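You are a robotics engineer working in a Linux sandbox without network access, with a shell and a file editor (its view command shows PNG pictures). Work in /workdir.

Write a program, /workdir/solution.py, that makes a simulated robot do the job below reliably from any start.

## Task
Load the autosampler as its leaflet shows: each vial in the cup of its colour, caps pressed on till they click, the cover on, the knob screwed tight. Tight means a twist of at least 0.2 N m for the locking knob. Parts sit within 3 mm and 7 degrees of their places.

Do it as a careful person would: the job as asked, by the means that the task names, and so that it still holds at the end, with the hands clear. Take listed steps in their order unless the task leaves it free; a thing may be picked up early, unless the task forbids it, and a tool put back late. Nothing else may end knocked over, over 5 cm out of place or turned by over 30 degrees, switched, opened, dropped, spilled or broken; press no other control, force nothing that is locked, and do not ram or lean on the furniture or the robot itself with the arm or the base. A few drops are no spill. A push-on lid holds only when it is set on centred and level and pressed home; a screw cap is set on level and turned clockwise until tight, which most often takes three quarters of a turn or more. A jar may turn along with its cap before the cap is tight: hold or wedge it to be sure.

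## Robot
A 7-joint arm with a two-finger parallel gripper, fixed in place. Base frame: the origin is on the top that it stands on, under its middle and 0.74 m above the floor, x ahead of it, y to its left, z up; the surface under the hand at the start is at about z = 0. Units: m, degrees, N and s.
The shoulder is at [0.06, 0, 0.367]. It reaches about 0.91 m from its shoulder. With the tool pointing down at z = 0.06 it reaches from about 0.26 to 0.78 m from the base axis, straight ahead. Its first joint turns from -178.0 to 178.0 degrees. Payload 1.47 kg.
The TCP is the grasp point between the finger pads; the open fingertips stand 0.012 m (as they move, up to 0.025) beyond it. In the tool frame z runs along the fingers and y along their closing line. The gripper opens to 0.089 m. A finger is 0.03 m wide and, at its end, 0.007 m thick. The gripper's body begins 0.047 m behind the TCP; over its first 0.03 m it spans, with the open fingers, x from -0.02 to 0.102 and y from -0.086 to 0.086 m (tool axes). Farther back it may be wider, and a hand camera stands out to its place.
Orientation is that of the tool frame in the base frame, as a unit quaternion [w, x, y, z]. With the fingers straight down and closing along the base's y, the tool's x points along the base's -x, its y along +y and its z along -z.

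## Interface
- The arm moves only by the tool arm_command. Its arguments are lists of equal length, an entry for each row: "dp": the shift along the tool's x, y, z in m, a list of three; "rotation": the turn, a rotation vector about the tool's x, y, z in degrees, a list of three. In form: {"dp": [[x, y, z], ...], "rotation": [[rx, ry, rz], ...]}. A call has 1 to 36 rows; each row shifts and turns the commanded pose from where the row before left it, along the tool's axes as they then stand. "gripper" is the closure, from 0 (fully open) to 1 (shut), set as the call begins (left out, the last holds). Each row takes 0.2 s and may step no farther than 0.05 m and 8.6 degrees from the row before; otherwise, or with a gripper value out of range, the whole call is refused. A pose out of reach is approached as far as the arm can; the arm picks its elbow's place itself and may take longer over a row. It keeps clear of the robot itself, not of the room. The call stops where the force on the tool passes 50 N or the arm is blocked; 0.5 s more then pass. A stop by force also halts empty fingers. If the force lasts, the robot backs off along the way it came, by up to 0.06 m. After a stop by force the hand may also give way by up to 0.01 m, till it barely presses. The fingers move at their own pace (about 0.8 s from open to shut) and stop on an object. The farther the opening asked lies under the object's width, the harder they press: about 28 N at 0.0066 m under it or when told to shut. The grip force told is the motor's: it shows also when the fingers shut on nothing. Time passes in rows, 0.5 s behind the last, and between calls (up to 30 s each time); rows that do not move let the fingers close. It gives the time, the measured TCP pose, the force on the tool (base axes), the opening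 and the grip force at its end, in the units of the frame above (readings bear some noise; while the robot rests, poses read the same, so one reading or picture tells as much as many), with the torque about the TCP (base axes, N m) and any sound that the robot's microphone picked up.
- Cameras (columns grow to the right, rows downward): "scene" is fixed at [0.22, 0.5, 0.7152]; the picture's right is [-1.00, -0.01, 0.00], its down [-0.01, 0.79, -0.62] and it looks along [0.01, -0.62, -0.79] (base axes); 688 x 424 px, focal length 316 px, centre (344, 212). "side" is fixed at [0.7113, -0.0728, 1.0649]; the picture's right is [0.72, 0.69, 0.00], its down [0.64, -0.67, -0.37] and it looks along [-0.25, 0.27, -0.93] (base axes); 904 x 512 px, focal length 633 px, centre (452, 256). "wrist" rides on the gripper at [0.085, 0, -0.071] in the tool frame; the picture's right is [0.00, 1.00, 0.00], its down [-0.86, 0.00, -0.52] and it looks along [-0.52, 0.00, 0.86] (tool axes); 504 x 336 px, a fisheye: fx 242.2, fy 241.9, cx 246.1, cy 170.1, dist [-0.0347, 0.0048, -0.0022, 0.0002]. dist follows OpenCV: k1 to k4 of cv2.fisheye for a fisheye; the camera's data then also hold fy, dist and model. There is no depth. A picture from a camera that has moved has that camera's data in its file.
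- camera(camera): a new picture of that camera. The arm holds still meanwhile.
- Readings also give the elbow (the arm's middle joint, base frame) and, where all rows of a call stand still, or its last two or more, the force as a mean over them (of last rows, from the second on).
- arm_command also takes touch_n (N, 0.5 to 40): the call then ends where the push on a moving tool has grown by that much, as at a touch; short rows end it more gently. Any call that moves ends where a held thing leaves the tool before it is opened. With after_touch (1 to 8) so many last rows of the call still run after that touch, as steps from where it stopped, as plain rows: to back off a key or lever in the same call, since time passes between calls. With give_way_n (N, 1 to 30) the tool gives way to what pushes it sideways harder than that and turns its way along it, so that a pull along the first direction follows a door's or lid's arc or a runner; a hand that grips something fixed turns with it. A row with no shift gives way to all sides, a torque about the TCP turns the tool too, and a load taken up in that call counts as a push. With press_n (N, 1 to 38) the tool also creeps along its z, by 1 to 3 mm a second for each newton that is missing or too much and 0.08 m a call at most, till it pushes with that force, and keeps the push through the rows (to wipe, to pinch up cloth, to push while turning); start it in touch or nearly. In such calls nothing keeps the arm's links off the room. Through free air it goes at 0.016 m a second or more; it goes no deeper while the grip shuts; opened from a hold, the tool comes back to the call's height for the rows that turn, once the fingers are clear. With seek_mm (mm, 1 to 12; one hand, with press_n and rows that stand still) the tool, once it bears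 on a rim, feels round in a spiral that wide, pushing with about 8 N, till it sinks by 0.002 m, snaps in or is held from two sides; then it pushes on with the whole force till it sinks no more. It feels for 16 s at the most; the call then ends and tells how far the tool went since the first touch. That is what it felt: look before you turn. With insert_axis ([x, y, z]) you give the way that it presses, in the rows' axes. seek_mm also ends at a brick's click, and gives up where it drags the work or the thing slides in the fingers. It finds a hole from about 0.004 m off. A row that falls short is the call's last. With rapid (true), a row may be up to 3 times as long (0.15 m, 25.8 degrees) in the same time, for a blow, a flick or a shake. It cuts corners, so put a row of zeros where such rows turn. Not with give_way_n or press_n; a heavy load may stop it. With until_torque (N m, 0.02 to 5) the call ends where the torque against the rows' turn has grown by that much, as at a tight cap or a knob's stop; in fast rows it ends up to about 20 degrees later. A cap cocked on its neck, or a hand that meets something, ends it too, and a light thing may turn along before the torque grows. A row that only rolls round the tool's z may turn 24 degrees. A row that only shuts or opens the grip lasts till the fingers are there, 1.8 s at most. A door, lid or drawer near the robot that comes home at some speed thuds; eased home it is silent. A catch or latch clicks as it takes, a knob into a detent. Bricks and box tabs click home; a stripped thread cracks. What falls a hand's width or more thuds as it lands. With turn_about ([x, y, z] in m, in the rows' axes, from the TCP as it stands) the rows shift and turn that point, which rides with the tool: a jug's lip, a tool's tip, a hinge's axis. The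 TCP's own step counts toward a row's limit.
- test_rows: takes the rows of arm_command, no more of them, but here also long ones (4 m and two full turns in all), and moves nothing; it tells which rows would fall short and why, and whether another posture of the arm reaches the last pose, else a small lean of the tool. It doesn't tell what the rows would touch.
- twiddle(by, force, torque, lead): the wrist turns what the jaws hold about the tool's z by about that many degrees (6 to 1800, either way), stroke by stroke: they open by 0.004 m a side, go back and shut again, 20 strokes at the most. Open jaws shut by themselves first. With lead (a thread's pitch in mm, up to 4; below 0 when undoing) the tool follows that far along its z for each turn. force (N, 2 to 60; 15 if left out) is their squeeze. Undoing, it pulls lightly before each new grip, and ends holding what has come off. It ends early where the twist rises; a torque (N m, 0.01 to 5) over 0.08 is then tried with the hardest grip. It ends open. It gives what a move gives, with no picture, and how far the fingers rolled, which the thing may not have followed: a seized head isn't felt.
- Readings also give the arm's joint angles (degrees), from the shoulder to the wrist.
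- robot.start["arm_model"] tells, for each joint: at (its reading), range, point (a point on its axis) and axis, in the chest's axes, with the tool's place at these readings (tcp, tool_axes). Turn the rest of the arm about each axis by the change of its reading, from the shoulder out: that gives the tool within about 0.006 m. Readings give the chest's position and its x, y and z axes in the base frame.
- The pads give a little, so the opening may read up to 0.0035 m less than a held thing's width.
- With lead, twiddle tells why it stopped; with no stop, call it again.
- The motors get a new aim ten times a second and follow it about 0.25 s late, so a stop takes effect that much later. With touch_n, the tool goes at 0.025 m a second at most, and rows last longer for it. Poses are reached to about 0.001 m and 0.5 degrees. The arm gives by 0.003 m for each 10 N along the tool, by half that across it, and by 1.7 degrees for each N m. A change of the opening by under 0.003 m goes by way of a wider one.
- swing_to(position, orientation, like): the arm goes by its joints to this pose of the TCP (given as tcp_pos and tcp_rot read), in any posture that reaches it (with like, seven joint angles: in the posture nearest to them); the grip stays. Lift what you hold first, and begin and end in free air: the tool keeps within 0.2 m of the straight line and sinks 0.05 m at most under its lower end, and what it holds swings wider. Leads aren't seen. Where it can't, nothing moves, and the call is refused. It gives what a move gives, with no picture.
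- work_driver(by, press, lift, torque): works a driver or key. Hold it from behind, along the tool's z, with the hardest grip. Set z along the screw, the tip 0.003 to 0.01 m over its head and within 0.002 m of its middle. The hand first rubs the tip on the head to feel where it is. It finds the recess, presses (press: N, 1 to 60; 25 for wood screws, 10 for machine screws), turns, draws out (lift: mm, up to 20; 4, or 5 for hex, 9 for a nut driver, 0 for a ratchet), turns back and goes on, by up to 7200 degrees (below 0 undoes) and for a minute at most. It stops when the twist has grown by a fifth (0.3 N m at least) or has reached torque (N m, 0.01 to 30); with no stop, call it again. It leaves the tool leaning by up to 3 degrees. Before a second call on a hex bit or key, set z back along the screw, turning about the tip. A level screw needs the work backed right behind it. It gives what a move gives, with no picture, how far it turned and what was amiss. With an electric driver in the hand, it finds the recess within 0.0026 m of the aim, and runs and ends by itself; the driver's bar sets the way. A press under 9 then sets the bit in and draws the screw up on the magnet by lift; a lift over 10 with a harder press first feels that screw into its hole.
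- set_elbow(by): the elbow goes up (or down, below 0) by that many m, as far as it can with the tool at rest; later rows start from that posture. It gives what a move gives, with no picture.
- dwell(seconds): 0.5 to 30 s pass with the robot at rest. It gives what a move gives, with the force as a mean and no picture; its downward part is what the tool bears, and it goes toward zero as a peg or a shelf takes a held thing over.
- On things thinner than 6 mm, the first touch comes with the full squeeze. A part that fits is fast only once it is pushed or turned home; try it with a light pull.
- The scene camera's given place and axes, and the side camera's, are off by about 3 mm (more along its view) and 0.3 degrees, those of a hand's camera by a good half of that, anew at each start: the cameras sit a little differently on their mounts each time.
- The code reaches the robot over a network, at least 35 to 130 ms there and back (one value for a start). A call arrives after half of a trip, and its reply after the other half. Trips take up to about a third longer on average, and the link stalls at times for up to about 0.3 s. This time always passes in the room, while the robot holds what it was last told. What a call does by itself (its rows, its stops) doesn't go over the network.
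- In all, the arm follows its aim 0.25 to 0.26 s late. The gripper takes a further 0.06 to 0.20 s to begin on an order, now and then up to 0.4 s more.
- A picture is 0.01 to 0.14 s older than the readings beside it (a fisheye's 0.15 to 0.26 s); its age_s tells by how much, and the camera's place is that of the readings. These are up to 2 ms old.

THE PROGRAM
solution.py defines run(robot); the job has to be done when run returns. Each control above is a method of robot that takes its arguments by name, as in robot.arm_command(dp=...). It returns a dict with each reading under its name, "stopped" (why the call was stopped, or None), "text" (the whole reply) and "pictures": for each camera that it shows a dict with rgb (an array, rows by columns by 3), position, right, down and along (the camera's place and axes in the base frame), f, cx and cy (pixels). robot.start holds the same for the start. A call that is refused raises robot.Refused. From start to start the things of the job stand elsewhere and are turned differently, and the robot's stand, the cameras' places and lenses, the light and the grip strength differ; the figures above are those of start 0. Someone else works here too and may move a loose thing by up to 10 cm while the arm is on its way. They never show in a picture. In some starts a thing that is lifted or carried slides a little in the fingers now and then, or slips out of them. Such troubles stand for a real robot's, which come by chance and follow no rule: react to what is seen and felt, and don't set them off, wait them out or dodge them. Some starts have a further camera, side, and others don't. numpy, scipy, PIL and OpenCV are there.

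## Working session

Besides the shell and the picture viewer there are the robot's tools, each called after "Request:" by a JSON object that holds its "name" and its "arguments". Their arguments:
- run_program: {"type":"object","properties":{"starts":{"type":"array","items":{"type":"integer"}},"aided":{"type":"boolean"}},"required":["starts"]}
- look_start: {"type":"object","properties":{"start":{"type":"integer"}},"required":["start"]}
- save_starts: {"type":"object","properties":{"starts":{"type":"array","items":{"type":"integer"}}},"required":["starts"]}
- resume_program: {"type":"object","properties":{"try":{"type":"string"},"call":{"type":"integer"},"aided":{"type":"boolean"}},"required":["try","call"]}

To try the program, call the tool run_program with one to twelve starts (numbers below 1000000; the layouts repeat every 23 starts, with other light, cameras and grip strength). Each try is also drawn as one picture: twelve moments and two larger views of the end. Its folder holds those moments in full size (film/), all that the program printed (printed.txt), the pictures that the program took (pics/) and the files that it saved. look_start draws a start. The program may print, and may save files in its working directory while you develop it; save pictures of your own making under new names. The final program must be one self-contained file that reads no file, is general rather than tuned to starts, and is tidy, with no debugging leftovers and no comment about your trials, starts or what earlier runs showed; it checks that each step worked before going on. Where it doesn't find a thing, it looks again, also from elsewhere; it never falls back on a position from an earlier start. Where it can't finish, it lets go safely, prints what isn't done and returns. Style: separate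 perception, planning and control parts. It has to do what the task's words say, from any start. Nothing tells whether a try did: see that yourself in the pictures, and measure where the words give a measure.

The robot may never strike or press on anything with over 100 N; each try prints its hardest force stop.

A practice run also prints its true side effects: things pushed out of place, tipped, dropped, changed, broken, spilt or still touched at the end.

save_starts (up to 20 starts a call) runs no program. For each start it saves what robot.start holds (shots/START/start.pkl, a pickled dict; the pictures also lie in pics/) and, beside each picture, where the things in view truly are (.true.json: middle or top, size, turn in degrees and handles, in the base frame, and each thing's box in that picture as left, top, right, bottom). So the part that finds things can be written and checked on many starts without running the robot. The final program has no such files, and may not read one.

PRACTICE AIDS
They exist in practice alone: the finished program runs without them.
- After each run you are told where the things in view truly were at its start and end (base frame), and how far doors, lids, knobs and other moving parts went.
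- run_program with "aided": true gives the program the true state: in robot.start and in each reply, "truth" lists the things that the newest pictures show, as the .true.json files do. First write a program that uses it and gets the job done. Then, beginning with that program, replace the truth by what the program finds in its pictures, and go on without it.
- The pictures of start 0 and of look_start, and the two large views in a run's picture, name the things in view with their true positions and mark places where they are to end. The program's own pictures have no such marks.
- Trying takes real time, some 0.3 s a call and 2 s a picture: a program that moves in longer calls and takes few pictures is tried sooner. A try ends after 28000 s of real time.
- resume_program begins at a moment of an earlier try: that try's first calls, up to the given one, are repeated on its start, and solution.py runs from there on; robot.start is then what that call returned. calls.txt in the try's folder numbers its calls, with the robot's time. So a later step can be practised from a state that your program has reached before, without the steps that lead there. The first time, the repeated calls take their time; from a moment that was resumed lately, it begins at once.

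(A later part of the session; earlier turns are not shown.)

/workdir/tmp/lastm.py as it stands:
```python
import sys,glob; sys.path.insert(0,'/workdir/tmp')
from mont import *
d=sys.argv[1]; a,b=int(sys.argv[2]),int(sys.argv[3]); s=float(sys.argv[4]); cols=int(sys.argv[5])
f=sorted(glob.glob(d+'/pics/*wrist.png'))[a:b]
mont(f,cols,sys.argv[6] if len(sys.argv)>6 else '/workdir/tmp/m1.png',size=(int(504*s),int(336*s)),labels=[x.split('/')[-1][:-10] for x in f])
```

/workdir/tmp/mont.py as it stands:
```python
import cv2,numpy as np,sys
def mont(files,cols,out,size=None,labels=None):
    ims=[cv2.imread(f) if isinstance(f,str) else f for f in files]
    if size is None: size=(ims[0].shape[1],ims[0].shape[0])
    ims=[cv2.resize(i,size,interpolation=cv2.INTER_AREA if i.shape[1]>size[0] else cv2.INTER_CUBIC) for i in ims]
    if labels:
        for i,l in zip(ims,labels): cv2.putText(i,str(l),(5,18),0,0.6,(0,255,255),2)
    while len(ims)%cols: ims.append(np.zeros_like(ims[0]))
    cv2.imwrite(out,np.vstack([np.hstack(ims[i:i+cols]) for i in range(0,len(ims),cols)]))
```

Request:
{"name": "run_program", "arguments": {"starts": [0,1,2,3,4,5,6,7,8,9,10,11]}}

```text
start 0: the program ran to its end; ended at 64 s after 32 calls; force stops 0; side effects: none; picture: runs/009_start0/film.png
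truly, at the start (base frame, m): vial carousel middle [0.245, 0.35, 0.039], turned 0.0 degrees; blank vial middle [0.526, 0.092, 0.026], turned -23.0 degrees; standard vial middle [0.372, 0.205, 0.032], turned -40.0 degrees; autosampler vial middle [0.131, 0.327, 0.032], turned -22.0 degrees; autosampler vial middle [0.442, 0.055, 0.026], turned -131.0 degrees; autosampler vial middle [0.335, 0.024, 0.026], turned 71.0 degrees; autosampler vial middle [0.292, 0.094, 0.026], turned 136.0 degrees; autosampler vial middle [0.07, 0.334, 0.026], turned 125.0 degrees; standard vial middle [0.257, 0.193, 0.032], turned -118.0 degrees; carousel cover middle [0.645, 0.35, 0.015], turned 0.0 degrees; snap cap middle [0.633, 0.095, 0.006], turned 106.0 degrees; snap cap middle [0.36, 0.159, 0.012], turned -79.0 degrees; snap cap middle [0.513, 0.199, 0.012], turned 115.0 degrees; snap cap middle [0.585, 0.221, 0.012], turned -174.0 degrees; snap cap middle [0.673, 0.219, 0.012], turned 100.0 degrees; snap cap middle [0.558, 0.178, 0.012], turned -53.0 degrees
truly, at the end (base frame, m): vial carousel middle [0.245, 0.35, 0.039], turned 0.0 degrees; blank vial middle [0.526, 0.092, 0.026], turned -23.0 degrees; standard vial middle [0.372, 0.205, 0.032], turned -40.0 degrees; autosampler vial middle [0.131, 0.327, 0.032], turned -22.0 degrees; autosampler vial middle [0.442, 0.055, 0.026], turned -131.0 degrees; autosampler vial middle [0.335, 0.024, 0.026], turned 71.0 degrees; autosampler vial middle [0.292, 0.094, 0.026], turned 136.0 degrees; autosampler vial middle [0.07, 0.334, 0.026], turned 125.0 degrees; standard vial middle [0.257, 0.193, 0.032], turned -118.0 degrees; carousel cover middle [0.645, 0.35, 0.015], turned 0.0 degrees; snap cap middle [0.633, 0.095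, 0.006], turned 106.0 degrees; snap cap middle [0.36, 0.159, 0.012], turned -79.0 degrees; snap cap middle [0.513, 0.199, 0.012], turned 115.0 degrees; snap cap middle [0.585, 0.221, 0.012], turned -174.0 degrees; snap cap middle [0.673, 0.219, 0.012], turned 100.0 degrees; snap cap middle [0.558, 0.178, 0.012], turned -53.0 degrees

start 1: the program ran to its end; ended at 64 s after 30 calls; force stops 0; side effects: none; picture: runs/009_start1/film.png
truly, at the start (base frame, m): vial carousel middle [0.655, -0.4, 0.039], turned 180.0 degrees; blank vial middle [0.771, -0.328, 0.032], turned -113.0 degrees; standard vial middle [0.517, -0.09, 0.026], turned 89.0 degrees; autosampler vial middle [0.713, -0.202, 0.032], turned -90.0 degrees; autosampler vial middle [0.427, -0.119, 0.026], turned 128.0 degrees; autosampler vial middle [0.669, -0.116, 0.026], turned 106.0 degrees; autosampler vial middle [0.66, -0.291, 0.032], turned -130.0 degrees; autosampler vial middle [0.76, -0.157, 0.026], turned -27.0 degrees; standard vial middle [0.475, -0.118, 0.026], turned 24.0 degrees; carousel cover middle [0.255, -0.4, 0.015], turned -180.0 degrees; snap cap middle [0.159, -0.103, 0.006], turned -90.0 degrees; snap cap middle [0.521, -0.224, 0.012], turned 34.0 degrees; snap cap middle [0.058, -0.215, 0.006], turned -114.0 degrees; snap cap middle [0.363, -0.142, 0.006], turned -31.0 degrees; snap cap middle [0.414, -0.238, 0.012], turned -111.0 degrees; snap cap middle [0.427, -0.055, 0.006], turned -132.0 degrees
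truly, at the end (base frame, m): vial carousel middle [0.655, -0.4, 0.039], turned 180.0 degrees; blank vial middle [0.771, -0.328, 0.032], turned -113.0 degrees; standard vial middle [0.517, -0.09, 0.026], turned 89.0 degrees; autosampler vial middle [0.713, -0.202, 0.032], turned -90.0 degrees; autosampler vial middle [0.427, -0.119, 0.026], turned 128.0 degrees; autosampler vial middle [0.669, -0.116, 0.026], turned 106.0 degrees; autosampler vial middle [0.66, -0.291, 0.032], turned -130.0 degrees; autosampler vial middle [0.76, -0.157, 0.026], turned -27.0 degrees; standard vial middle [0.475, -0.118, 0.026], turned 24.0 degrees; carousel cover middle [0.255, -0.4, 0.015], turned -180.0 degrees; snap cap middle [0.159, -0.103, 0.006], turned -90.0 degrees; snap cap middle [0.521, -0.224, 0.012], turned 34.0 degrees; snap cap middle [0.058, -0.215, 0.006], turned -114.0 degrees; snap cap middle [0.363, -0.142, 0.006], turned -31.0 degrees; snap cap middle [0.414, -0.238, 0.012], turned -111.0 degrees; snap cap middle [0.427, -0.055, 0.006], turned -132.0 degrees

start 2: the program ran to its end; ended at 65 s after 32 calls; force stops 0; side effects: none; picture: runs/009_start2/film.png
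truly, at the start (base frame, m): vial carousel middle [0.758, -0.15, 0.039], turned 75.0 degrees; blank vial middle [0.742, 0.046, 0.032], turned 6.0 degrees; standard vial middle [0.646, 0.05, 0.032], turned -77.0 degrees; autosampler vial middle [0.793, 0.028, 0.032], turned -180.0 degrees; autosampler vial middle [0.651, 0.114, 0.026], turned 1.0 degrees; autosampler vial middle [0.476, 0.039, 0.032], turned 141.0 degrees; autosampler vial middle [0.725, 0.193, 0.026], turned 173.0 degrees; autosampler vial middle [0.418, 0.163, 0.026], turned -121.0 degrees; standard vial middle [0.603, 0.133, 0.026], turned -87.0 degrees; carousel cover middle [0.305, -0.15, 0.015], turned 180.0 degrees; snap cap middle [0.408, 0.017, 0.012], turned 16.0 degrees; snap cap middle [0.635, -0.011, 0.012], turned -14.0 degrees; snap cap middle [0.096, -0.249, 0.006], turned -140.0 degrees; snap cap middle [0.194, -0.049, 0.012], turned 150.0 degrees; snap cap middle [0.562, 0.023, 0.012], turned 35.0 degrees; snap cap middle [0.113, -0.172, 0.006], turned 142.0 degrees
truly, at the end (base frame, m): vial carousel middle [0.758, -0.15, 0.039], turned 75.0 degrees; blank vial middle [0.742, 0.046, 0.032], turned 6.0 degrees; standard vial middle [0.646, 0.05, 0.032], turned -77.0 degrees; autosampler vial middle [0.793, 0.028, 0.032], turned -180.0 degrees; autosampler vial middle [0.651, 0.114, 0.026], turned 1.0 degrees; autosampler vial middle [0.476, 0.039, 0.032], turned 141.0 degrees; autosampler vial middle [0.725, 0.193, 0.026], turned 173.0 degrees; autosampler vial middle [0.418, 0.163, 0.026], turned -121.0 degrees; standard vial middle [0.603, 0.133, 0.026], turned -87.0 degrees; carousel cover middle [0.305, -0.15, 0.015], turned 180.0 degrees; snap cap middle [0.408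, 0.017, 0.012], turned 16.0 degrees; snap cap middle [0.635, -0.011, 0.012], turned -14.0 degrees; snap cap middle [0.096, -0.249, 0.006], turned -140.0 degrees; snap cap middle [0.194, -0.049, 0.012], turned 150.0 degrees; snap cap middle [0.562, 0.023, 0.012], turned 35.0 degrees; snap cap middle [0.113, -0.172, 0.006], turned 142.0 degrees

start 3: the program ran to its end; ended at 62 s after 32 calls; force stops 0; side effects: none; picture: runs/009_start3/film.png
truly, at the start (base frame, m): vial carousel middle [0.401, 0.717, 0.039], turned 99.0 degrees; blank vial middle [0.474, 0.601, 0.032], turned 94.0 degrees; standard vial middle [0.074, 0.647, 0.026], turned -46.0 degrees; autosampler vial middle [0.11, 0.447, 0.026], turned 3.0 degrees; autosampler vial middle [0.269, 0.626, 0.032], turned 40.0 degrees; autosampler vial middle [0.429, 0.6, 0.032], turned 5.0 degrees; autosampler vial middle [0.115, 0.523, 0.026], turned 150.0 degrees; autosampler vial middle [0.118, 0.66, 0.026], turned -84.0 degrees; standard vial middle [0.248, 0.681, 0.032], turned -86.0 degrees; carousel cover middle [0.4, 0.255, 0.015], turned -90.0 degrees; snap cap middle [0.105, 0.386, 0.006], turned 22.0 degrees; snap cap middle [0.253, 0.568, 0.012], turned -59.0 degrees; snap cap middle [0.317, 0.151, 0.012], turned 100.0 degrees; snap cap middle [0.084, 0.24, 0.006], turned 156.0 degrees; snap cap middle [0.41, 0.042, 0.006], turned 80.0 degrees; snap cap middle [0.269, 0.324, 0.012], turned -120.0 degrees
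truly, at the end (base frame, m): vial carousel middle [0.401, 0.717, 0.039], turned 99.0 degrees; blank vial middle [0.474, 0.601, 0.032], turned 94.0 degrees; standard vial middle [0.074, 0.647, 0.026], turned -46.0 degrees; autosampler vial middle [0.11, 0.447, 0.026], turned 3.0 degrees; autosampler vial middle [0.269, 0.626, 0.032], turned 40.0 degrees; autosampler vial middle [0.429, 0.6, 0.032], turned 5.0 degrees; autosampler vial middle [0.115, 0.523, 0.026], turned 150.0 degrees; autosampler vial middle [0.118, 0.66, 0.026], turned -84.0 degrees; standard vial middle [0.248, 0.681, 0.032], turned -86.0 degrees; carousel cover middle [0.4, 0.255, 0.015], turned -90.0 degrees; snap cap middle [0.105, 0.386, 0.006], turned 22.0 degrees; snap cap middle [0.253, 0.568, 0.012], turned -59.0 degrees; snap cap middle [0.317, 0.151, 0.012], turned 100.0 degrees; snap cap middle [0.084, 0.24, 0.006], turned 156.0 degrees; snap cap middle [0.41, 0.042, 0.006], turned 80.0 degrees; snap cap middle [0.269, 0.324, 0.012], turned -120.0 degrees

start 4: the program ran to its end; ended at 63 s after 34 calls; force stops 0; side effects: none; picture: runs/009_start4/film.png
truly, at the start (base frame, m): vial carousel middle [0.705, -0.35, 0.039], turned 180.0 degrees; blank vial middle [0.554, -0.027, 0.026], turned 45.0 degrees; standard vial middle [0.645, -0.067, 0.026], turned 177.0 degrees; autosampler vial middle [0.516, -0.15, 0.032], turned -44.0 degrees; autosampler vial middle [0.82, -0.27, 0.032], turned 67.0 degrees; autosampler vial middle [0.549, -0.206, 0.032], turned -147.0 degrees; autosampler vial middle [0.776, -0.182, 0.032], turned -97.0 degrees; autosampler vial middle [0.602, -0.166, 0.032], turned -132.0 degrees; standard vial middle [0.703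, -0.038, 0.026], turned -44.0 degrees; carousel cover middle [0.305, -0.35, 0.015], turned 180.0 degrees; snap cap middle [0.106, -0.357, 0.006], turned -80.0 degrees; snap cap middle [0.642, -0.184, 0.012], turned 91.0 degrees; snap cap middle [0.188, -0.403, 0.012], turned 46.0 degrees; snap cap middle [0.431, -0.048, 0.006], turned -85.0 degrees; snap cap middle [0.375, -0.083, 0.006], turned 175.0 degrees; snap cap middle [0.377, -0.028, 0.006], turned -147.0 degrees
truly, at the end (base frame, m): vial carousel middle [0.705, -0.35, 0.039], turned 180.0 degrees; blank vial middle [0.554, -0.027, 0.026], turned 45.0 degrees; standard vial middle [0.645, -0.067, 0.026], turned 177.0 degrees; autosampler vial middle [0.516, -0.15, 0.032], turned -44.0 degrees; autosampler vial middle [0.82, -0.27, 0.032], turned 67.0 degrees; autosampler vial middle [0.549, -0.206, 0.032], turned -147.0 degrees; autosampler vial middle [0.776, -0.182, 0.032], turned -97.0 degrees; autosampler vial middle [0.602, -0.166, 0.032], turned -132.0 degrees; standard vial middle [0.703, -0.038, 0.026], turned -44.0 degrees; carousel cover middle [0.305, -0.35, 0.015], turned 180.0 degrees; snap cap middle [0.106, -0.357, 0.006], turned -80.0 degrees; snap cap middle [0.642, -0.184, 0.012], turned 91.0 degrees; snap cap middle [0.188, -0.403, 0.012], turned 46.0 degrees; snap cap middle [0.431, -0.048, 0.006], turned -85.0 degrees; snap cap middle [0.375, -0.083, 0.006], turned 175.0 degrees; snap cap middle [0.377, -0.028, 0.006], turned -147.0 degrees

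start 5: the program ran to its end; ended at 63 s after 30 calls; force stops 0; side effects: none; picture: runs/009_start5/film.png
truly, at the start (base frame, m): vial carousel middle [0.229, 0.405, 0.039], turned 80.0 degrees; blank vial middle [0.505, 0.219, 0.032], turned 170.0 degrees; standard vial middle [0.384, 0.207, 0.032], turned -10.0 degrees; autosampler vial middle [0.26, 0.266, 0.032], turned -129.0 degrees; autosampler vial middle [0.34, 0.129, 0.026], turned 145.0 degrees; autosampler vial middle [0.274, 0.217, 0.032], turned -171.0 degrees; autosampler vial middle [0.308, 0.279, 0.032], turned -15.0 degrees; autosampler vial middle [0.375, 0.052, 0.026], turned 157.0 degrees; standard vial middle [0.412, 0.263, 0.032], turned 21.0 degrees; carousel cover middle [0.645, 0.4, 0.015], turned 0.0 degrees; snap cap middle [0.503, 0.108, 0.006], turned 98.0 degrees; snap cap middle [0.727, 0.065, 0.006], turned 84.0 degrees; snap cap middle [0.457, 0.223, 0.012], turned 156.0 degrees; snap cap middle [0.549, 0.129, 0.006], turned -14.0 degrees; snap cap middle [0.807, 0.123, 0.006], turned 59.0 degrees; snap cap middle [0.392, 0.114, 0.006], turned -128.0 degrees
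truly, at the end (base frame, m): vial carousel middle [0.229, 0.405, 0.039], turned 80.0 degrees; blank vial middle [0.505, 0.219, 0.032], turned 170.0 degrees; standard vial middle [0.384, 0.207, 0.032], turned -10.0 degrees; autosampler vial middle [0.26, 0.266, 0.032], turned -129.0 degrees; autosampler vial middle [0.34, 0.129, 0.026], turned 145.0 degrees; autosampler vial middle [0.274, 0.217, 0.032], turned -171.0 degrees; autosampler vial middle [0.308, 0.279, 0.032], turned -15.0 degrees; autosampler vial middle [0.375, 0.052, 0.026], turned 157.0 degrees; standard vial middle [0.412, 0.263, 0.032], turned 21.0 degrees; carousel cover middle [0.645, 0.4, 0.015], turned 0.0 degrees; snap cap middle [0.503, 0.108, 0.006], turned 98.0 degrees; snap cap middle [0.727, 0.065, 0.006], turned 84.0 degrees; snap cap middle [0.457, 0.223, 0.012], turned 156.0 degrees; snap cap middle [0.549, 0.129, 0.006], turned -14.0 degrees; snap cap middle [0.807, 0.123, 0.006], turned 59.0 degrees; snap cap middle [0.392, 0.114, 0.006], turned -128.0 degrees

start 6: the program ran to its end; ended at 64 s after 32 calls; force stops 0; side effects: none; picture: runs/009_start6/film.png
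truly, at the start (base frame, m): vial carousel middle [0.746, 0.18, 0.039], turned -135.0 degrees; blank vial middle [0.438, 0.272, 0.026], turned -93.0 degrees; standard vial middle [0.527, 0.336, 0.011], turned -144.0 degrees; autosampler vial middle [0.548, 0.189, 0.032], turned 141.0 degrees; autosampler vial middle [0.411, 0.011, 0.032], turned 150.0 degrees; autosampler vial middle [0.45, 0.326, 0.026], turned -132.0 degrees; autosampler vial middle [0.525, 0.425, 0.026], turned 97.0 degrees; autosampler vial middle [0.829, 0.261, 0.032], turned 55.0 degrees; standard vial middle [0.656, 0.291, 0.032], turned -123.0 degrees; carousel cover middle [0.463, -0.103, 0.015], turned -135.0 degrees; snap cap middle [0.38, -0.207, 0.012], turned 106.0 degrees; snap cap middle [0.344, 0.073, 0.012], turned -59.0 degrees; snap cap middle [0.401, 0.24, 0.006], turned -161.0 degrees; snap cap middle [0.343, -0.151, 0.012], turned -30.0 degrees; snap cap middle [0.419, 0.2, 0.006], turned 37.0 degrees; snap cap middle [0.419, 0.112, 0.012], turned 45.0 degrees
truly, at the end (base frame, m): vial carousel middle [0.746, 0.18, 0.039], turned -135.0 degrees; blank vial middle [0.438, 0.272, 0.026], turned -93.0 degrees; standard vial middle [0.527, 0.336, 0.011], turned -144.0 degrees; autosampler vial middle [0.548, 0.189, 0.032], turned 141.0 degrees; autosampler vial middle [0.411, 0.011, 0.032], turned 150.0 degrees; autosampler vial middle [0.45, 0.326, 0.026], turned -132.0 degrees; autosampler vial middle [0.525, 0.425, 0.026], turned 97.0 degrees; autosampler vial middle [0.829, 0.261, 0.032], turned 55.0 degrees; standard vial middle [0.656, 0.291, 0.032], turned -123.0 degrees; carousel cover middle [0.463, -0.103, 0.015], turned -135.0 degrees; snap cap middle [0.38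, -0.207, 0.012], turned 106.0 degrees; snap cap middle [0.344, 0.073, 0.012], turned -59.0 degrees; snap cap middle [0.401, 0.24, 0.006], turned -161.0 degrees; snap cap middle [0.343, -0.151, 0.012], turned -30.0 degrees; snap cap middle [0.419, 0.2, 0.006], turned 37.0 degrees; snap cap middle [0.419, 0.112, 0.012], turned 45.0 degrees

start 7: the program ran to its end; ended at 66 s after 32 calls; force stops 0; side effects: none; picture: runs/009_start7/film.png
truly, at the start (base frame, m): vial carousel middle [0.705, -0.25, 0.039], turned 180.0 degrees; blank vial middle [0.702, -0.047, 0.032], turned 48.0 degrees; standard vial middle [0.667, 0.037, 0.026], turned 133.0 degrees; autosampler vial middle [0.711, 0.081, 0.026], turned 85.0 degrees; autosampler vial middle [0.387, -0.056, 0.032], turned 117.0 degrees; autosampler vial middle [0.424, 0.04, 0.026], turned 125.0 degrees; autosampler vial middle [0.567, -0.085, 0.032], turned 11.0 degrees; autosampler vial middle [0.771, 0.057, 0.026], turned 85.0 degrees; standard vial middle [0.75, -0.05, 0.032], turned -70.0 degrees; carousel cover middle [0.305, -0.25, 0.015], turned 180.0 degrees; snap cap middle [0.52, -0.077, 0.012], turned -61.0 degrees; snap cap middle [0.099, -0.251, 0.006], turned -136.0 degrees; snap cap middle [0.329, 0.098, 0.006], turned 113.0 degrees; snap cap middle [0.186, -0.271, 0.012], turned -52.0 degrees; snap cap middle [0.458, -0.1, 0.012], turned -124.0 degrees; snap cap middle [0.54, 0.052, 0.006], turned 59.0 degrees
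truly, at the end (base frame, m): vial carousel middle [0.705, -0.25, 0.039], turned 180.0 degrees; blank vial middle [0.702, -0.047, 0.032], turned 48.0 degrees; standard vial middle [0.667, 0.037, 0.026], turned 133.0 degrees; autosampler vial middle [0.711, 0.081, 0.026], turned 85.0 degrees; autosampler vial middle [0.387, -0.056, 0.032], turned 117.0 degrees; autosampler vial middle [0.424, 0.04, 0.026], turned 125.0 degrees; autosampler vial middle [0.567, -0.085, 0.032], turned 11.0 degrees; autosampler vial middle [0.771, 0.057, 0.026], turned 85.0 degrees; standard vial middle [0.75, -0.05, 0.032], turned -70.0 degrees; carousel cover middle [0.305, -0.25, 0.015], turned 180.0 degrees; snap cap middle [0.52, -0.077, 0.012], turned -61.0 degrees; snap cap middle [0.099, -0.251, 0.006], turned -136.0 degrees; snap cap middle [0.329, 0.098, 0.006], turned 113.0 degrees; snap cap middle [0.186, -0.271, 0.012], turned -52.0 degrees; snap cap middle [0.458, -0.1, 0.012], turned -124.0 degrees; snap cap middle [0.54, 0.052, 0.006], turned 59.0 degrees

start 8: the program ran to its end; ended at 64 s after 32 calls; force stops 0; side effects: none; picture: runs/009_start8/film.png
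truly, at the start (base frame, m): vial carousel middle [0.746, 0.18, 0.039], turned -135.0 degrees; blank vial middle [0.802, 0.301, 0.032], turned -105.0 degrees; standard vial middle [0.656, 0.248, 0.032], turned 166.0 degrees; autosampler vial middle [0.633, 0.292, 0.032], turned -31.0 degrees; autosampler vial middle [0.615, 0.345, 0.032], turned 108.0 degrees; autosampler vial middle [0.287, 0.148, 0.026], turned 115.0 degrees; autosampler vial middle [0.336, 0.189, 0.026], turned -129.0 degrees; autosampler vial middle [0.555, 0.245, 0.032], turned 139.0 degrees; standard vial middle [0.481, 0.206, 0.032], turned -105.0 degrees; carousel cover middle [0.463, -0.103, 0.015], turned -135.0 degrees; snap cap middle [0.217, 0.136, 0.006], turned -12.0 degrees; snap cap middle [0.476, 0.358, 0.006], turned -110.0 degrees; snap cap middle [0.303, -0.104, 0.012], turned -9.0 degrees; snap cap middle [0.456, 0.167, 0.012], turned 63.0 degrees; snap cap middle [0.388, 0.22, 0.006], turned -87.0 degrees; snap cap middle [0.316, 0.089, 0.006], turned 113.0 degrees
truly, at the end (base frame, m): vial carousel middle [0.746, 0.18, 0.039], turned -135.0 degrees; blank vial middle [0.802, 0.301, 0.032], turned -105.0 degrees; standard vial middle [0.656, 0.248, 0.032], turned 166.0 degrees; autosampler vial middle [0.633, 0.292, 0.032], turned -31.0 degrees; autosampler vial middle [0.615, 0.345, 0.032], turned 108.0 degrees; autosampler vial middle [0.287, 0.148, 0.026], turned 115.0 degrees; autosampler vial middle [0.336, 0.189, 0.026], turned -129.0 degrees; autosampler vial middle [0.555, 0.245, 0.032], turned 139.0 degrees; standard vial middle [0.481, 0.206, 0.032], turned -105.0 degrees; carousel cover middle [0.463, -0.103, 0.015], turned -135.0 degrees; snap cap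 middle [0.217, 0.136, 0.006], turned -12.0 degrees; snap cap middle [0.476, 0.358, 0.006], turned -110.0 degrees; snap cap middle [0.303, -0.104, 0.012], turned -9.0 degrees; snap cap middle [0.456, 0.167, 0.012], turned 63.0 degrees; snap cap middle [0.388, 0.22, 0.006], turned -87.0 degrees; snap cap middle [0.316, 0.089, 0.006], turned 113.0 degrees

start 9: the program ran to its end; ended at 65 s after 30 calls; force stops 0; side effects: none; picture: runs/009_start9/film.png
truly, at the start (base frame, m): vial carousel middle [0.4, 0.655, 0.039], turned -90.0 degrees; blank vial middle [0.235, 0.482, 0.032], turned 164.0 degrees; standard vial middle [0.277, 0.687, 0.032], turned -90.0 degrees; autosampler vial middle [0.376, 0.77, 0.032], turned 164.0 degrees; autosampler vial middle [0.133, 0.522, 0.026], turned 180.0 degrees; autosampler vial middle [0.109, 0.381, 0.026], turned -114.0 degrees; autosampler vial middle [0.062, 0.629, 0.026], turned -25.0 degrees; autosampler vial middle [0.258, 0.409, 0.032], turned -72.0 degrees; standard vial middle [0.29, 0.612, 0.032], turned -102.0 degrees; carousel cover middle [0.4, 0.255, 0.015], turned -90.0 degrees; snap cap middle [0.408, 0.139, 0.012], turned -88.0 degrees; snap cap middle [0.196, 0.401, 0.012], turned 114.0 degrees; snap cap middle [0.481, 0.039, 0.006], turned 118.0 degrees; snap cap middle [0.108, 0.302, 0.006], turned 144.0 degrees; snap cap middle [0.262, 0.209, 0.012], turned 158.0 degrees; snap cap middle [0.199, 0.169, 0.012], turned 132.0 degrees
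truly, at the end (base frame, m): vial carousel middle [0.4, 0.655, 0.039], turned -90.0 degrees; blank vial middle [0.235, 0.482, 0.032], turned 164.0 degrees; standard vial middle [0.277, 0.687, 0.032], turned -90.0 degrees; autosampler vial middle [0.376, 0.77, 0.032], turned 164.0 degrees; autosampler vial middle [0.133, 0.522, 0.026], turned 180.0 degrees; autosampler vial middle [0.109, 0.381, 0.026], turned -114.0 degrees; autosampler vial middle [0.062, 0.629, 0.026], turned -25.0 degrees; autosampler vial middle [0.258, 0.409, 0.032], turned -72.0 degrees; standard vial middle [0.29, 0.612, 0.032], turned -102.0 degrees; carousel cover middle [0.4, 0.255, 0.015], turned -90.0 degrees; snap cap middle [0.408, 0.139, 0.012], turned -88.0 degrees; snap cap middle [0.196, 0.401, 0.012], turned 114.0 degrees; snap cap middle [0.481, 0.039, 0.006], turned 118.0 degrees; snap cap middle [0.108, 0.302, 0.006], turned 144.0 degrees; snap cap middle [0.262, 0.209, 0.012], turned 158.0 degrees; snap cap middle [0.199, 0.169, 0.012], turned 132.0 degrees

start 10: the program ran to its end; ended at 63 s after 30 calls; force stops 0; side effects: none; picture: runs/009_start10/film.png
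truly, at the start (base frame, m): vial carousel middle [0.245, 0.4, 0.039], turned 0.0 degrees; blank vial middle [0.129, 0.374, 0.032], turned 114.0 degrees; standard vial middle [0.367, 0.214, 0.032], turned 91.0 degrees; autosampler vial middle [0.32, 0.286, 0.032], turned -125.0 degrees; autosampler vial middle [0.47, 0.264, 0.032], turned -1.0 degrees; autosampler vial middle [0.282, 0.215, 0.032], turned -114.0 degrees; autosampler vial middle [0.428, 0.231, 0.032], turned -46.0 degrees; autosampler vial middle [0.338, 0.098, 0.026], turned -30.0 degrees; standard vial middle [0.214, 0.195, 0.032], turned -143.0 degrees; carousel cover middle [0.645, 0.4, 0.015], turned 0.0 degrees; snap cap middle [0.64, 0.291, 0.012], turned 150.0 degrees; snap cap middle [0.597, 0.066, 0.006], turned -3.0 degrees; snap cap middle [0.492, 0.222, 0.012], turned 24.0 degrees; snap cap middle [0.611, 0.148, 0.006], turned 179.0 degrees; snap cap middle [0.755, 0.263, 0.012], turned -96.0 degrees; snap cap middle [0.437, 0.131, 0.006], turned 114.0 degrees
truly, at the end (base frame, m): vial carousel middle [0.245, 0.4, 0.039], turned 0.0 degrees; blank vial middle [0.129, 0.374, 0.032], turned 114.0 degrees; standard vial middle [0.367, 0.214, 0.032], turned 91.0 degrees; autosampler vial middle [0.32, 0.286, 0.032], turned -125.0 degrees; autosampler vial middle [0.47, 0.264, 0.032], turned -1.0 degrees; autosampler vial middle [0.282, 0.215, 0.032], turned -114.0 degrees; autosampler vial middle [0.428, 0.231, 0.032], turned -46.0 degrees; autosampler vial middle [0.338, 0.098, 0.026], turned -30.0 degrees; standard vial middle [0.214, 0.195, 0.032], turned -143.0 degrees; carousel cover middle [0.645, 0.4, 0.015], turned 0.0 degrees; snap cap middle [0.64, 0.291, 0.012], turned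 150.0 degrees; snap cap middle [0.597, 0.066, 0.006], turned -3.0 degrees; snap cap middle [0.492, 0.222, 0.012], turned 24.0 degrees; snap cap middle [0.611, 0.148, 0.006], turned 179.0 degrees; snap cap middle [0.755, 0.263, 0.012], turned -96.0 degrees; snap cap middle [0.437, 0.131, 0.006], turned 114.0 degrees

start 11: the program ran to its end; ended at 65 s after 32 calls; force stops 0; side effects: none; picture: runs/009_start11/film.png
truly, at the start (base frame, m): vial carousel middle [0.746, 0.18, 0.039], turned -135.0 degrees; blank vial middle [0.513, 0.211, 0.032], turned 68.0 degrees; standard vial middle [0.594, 0.266, 0.032], turned -29.0 degrees; autosampler vial middle [0.635, 0.246, 0.032], turned 102.0 degrees; autosampler vial middle [0.538, 0.379, 0.026], turned -46.0 degrees; autosampler vial middle [0.558, 0.436, 0.026], turned 71.0 degrees; autosampler vial middle [0.455, 0.329, 0.026], turned 179.0 degrees; autosampler vial middle [0.547, 0.231, 0.032], turned -134.0 degrees; standard vial middle [0.443, 0.248, 0.026], turned 169.0 degrees; carousel cover middle [0.463, -0.103, 0.015], turned -135.0 degrees; snap cap middle [0.494, 0.151, 0.012], turned 119.0 degrees; snap cap middle [0.384, 0.111, 0.012], turned -39.0 degrees; snap cap middle [0.433, 0.076, 0.012], turned 120.0 degrees; snap cap middle [0.337, 0.147, 0.006], turned 104.0 degrees; snap cap middle [0.535, 0.177, 0.012], turned -133.0 degrees; snap cap middle [0.233, -0.228, 0.006], turned 180.0 degrees
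truly, at the end (base frame, m): vial carousel middle [0.746, 0.18, 0.039], turned -135.0 degrees; blank vial middle [0.513, 0.211, 0.032], turned 68.0 degrees; standard vial middle [0.594, 0.266, 0.032], turned -29.0 degrees; autosampler vial middle [0.635, 0.246, 0.032], turned 102.0 degrees; autosampler vial middle [0.538, 0.379, 0.026], turned -46.0 degrees; autosampler vial middle [0.558, 0.436, 0.026], turned 71.0 degrees; autosampler vial middle [0.455, 0.329, 0.026], turned 179.0 degrees; autosampler vial middle [0.547, 0.231, 0.032], turned -134.0 degrees; standard vial middle [0.443, 0.248, 0.026], turned 169.0 degrees; carousel cover middle [0.463, -0.103, 0.015], turned -135.0 degrees; snap cap middle [0.494, 0.151, 0.012], turned 119.0 degrees; snap cap middle [0.384, 0.111, 0.012], turned -39.0 degrees; snap cap middle [0.433, 0.076, 0.012], turned 120.0 degrees; snap cap middle [0.337, 0.147, 0.006], turned 104.0 degrees; snap cap middle [0.535, 0.177, 0.012], turned -133.0 degrees; snap cap middle [0.233, -0.228, 0.006], turned 180.0 degrees
```

```bash
cd /workdir; ls runs/009_start6 runs/009_start6/pics | head -30; python3 tmp/lastm.py runs/009_start6 1 16 0.8 4; for i in 2 7; do grep -v picture runs/009_start$i/log.txt | grep '#' | cut -c1-150 | head -8; done; grep -c TROUBLE runs/009*/log.txt
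```

```text
runs/009_start6:
calls.txt
film
film.png
log.txt
pics
printed.txt
solution.py
views.jsonl

runs/009_start6/pics:
000_scene.json
000_scene.png
000_side.json
000_side.png
000_wrist.json
000_wrist.png
005_wrist.json
005_wrist.png
008_wrist.json
008_wrist.png
010_wrist.json
010_wrist.png
013_wrist.json
013_wrist.png
015_wrist.json
015_wrist.png
018_wrist.json
018_wrist.png
020_wrist.json
  #1 1.4 arm_c n1  -> [460.1 -49.7 282.8] r-173 t-0.0 F [0.2, 0.0, -0.2] Tz 0.03 g88.7/0 [-95, -52, 73, 131, 50, 77, 133] {'mean force': [-0.18, 0.08,
  #2 4.8 swing n0  -> [ 512.3 -127.   280. ] r0 t-0.1 F [-0.2, -0.2, 0.3] Tz -0.02 g88.7/0 [-25, 3, 9, 121, -1, 56, 0] 
  #3 5.9 arm_c n3  -> [ 512.1 -128.1  272.4] r0 t-0.1 F [0.2, -0.5, -0.1] Tz 0.02 g88.7/0 [-25, 4, 9, 122, -1, 54, 0] {'mean force': [-0.06, -0.3, -0.
  #5 11.3 arm_c n23  -> [ 533.5 -104.5  182.9] r-139 t9.8 F [0.3, -0.4, -0.1] Tz 0.0 g88.7/0 [-11, 19, 1, 116, -8, 53, 146] {'mean force': [0.29, 0.02
  #7 15.4 arm_c n17  -> [ 514.2 -148.9  185.6] r-43 t-19.9 F [-0.4, -0.7, -0.4] Tz -0.02 g88.7/0 [-34, 24, 12, 109, 8, 63, 33] {'mean force': [0.44, -
  #9 19.7 arm_c n17  -> [ 465.9 -142.1  182. ] r49 t9.8 F [0.1, 0.3, -0.2] Tz -0.01 g88.7/0 [-36, 4, 15, 142, 14, 30, -63] {'mean force': [-0.04, -0.2
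  #11 23.9 arm_c n17  -> [ 498.3 -120.2  190.1] r134 t-10.1 F [1.0, -0.1, -0.2] Tz 0.02 g88.7/0 [-31, 6, 17, 137, -18, 31, -118] {'mean force': [0.0, 
  #13 28.2 arm_c n18  -> [ 778.9 -130.6  240.1] r31 t9.8 F [0.0, -0.6, 0.4] Tz -0.03 g88.7/0 [-16, 55, 8, 51, -2, 66, -32] {'mean force': [0.43, -0.03
  #1 1.5 arm_c n1  -> [458.  -67.6 299.1] r-170 t-0.0 F [-0.3, -0.3, 0.0] Tz -0.02 g88.9/0 [-98, -54, 71, 129, 50, 80, 130] {'mean force': [0.27, -0.0
  #2 4.9 swing n0  -> [ 511.5 -234.1  279.4] r0 t-0.0 F [0.1, 0.0, -0.8] Tz -0.01 g88.9/0 [-28, 10, 0, 113, 0, 57, 0] 
  #3 6.1 arm_c n3  -> [ 511.6 -233.5  273.4] r-0 t-0.0 F [0.0, -0.2, -0.6] Tz 0.02 g88.9/0 [-28, 10, 0, 113, 0, 56, 0] {'mean force': [-0.14, 0.24, -0
  #5 11.6 arm_c n23  -> [ 536.1 -216.9  181.6] r-138 t10.1 F [-0.2, -0.5, 0.6] Tz -0.01 g88.9/0 [-9, 26, -14, 107, 0, 55, 140] {'mean force': [0.14, 0
  #7 15.8 arm_c n17  -> [ 508.5 -255.2  184.8] r-43 t-19.7 F [0.5, -0.2, -0.6] Tz 0.0 g88.9/0 [-35, 30, 1, 99, 12, 67, 32] {'mean force': [-0.03, -0.4
  #9 20.2 arm_c n17  -> [ 463.4 -238.1  184.5] r48 t10.0 F [0.1, 0.7, -0.1] Tz 0.02 g88.9/0 [-41, 9, 9, 134, 12, 31, -60] {'mean force': [-0.07, -0.22
  #11 24.4 arm_c n17  -> [ 499.1 -223.1  187.9] r134 t-10.3 F [0.2, -0.6, -0.9] Tz -0.05 g88.9/0 [-37, 13, 12, 129, -19, 33, -118] {'mean force': [0.4
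  #13 28.5 arm_c n16  -> [ 746.5 -255.3  233.6] r49 t20.1 F [0.1, 0.5, 0.4] Tz -0.02 g88.9/0 [-31, 51, 11, 62, 9, 56, -57] {'mean force': [0.63, -0.06
runs/009_start0/log.txt:0
runs/009_start1/log.txt:0
runs/009_start10/log.txt:0
runs/009_start11/log.txt:0
runs/009_start2/log.txt:0
runs/009_start3/log.txt:0
runs/009_start4/log.txt:0
runs/009_start5/log.txt:0
runs/009_start6/log.txt:0
runs/009_start7/log.txt:0
runs/009_start8/log.txt:0
runs/009_start9/log.txt:0
```

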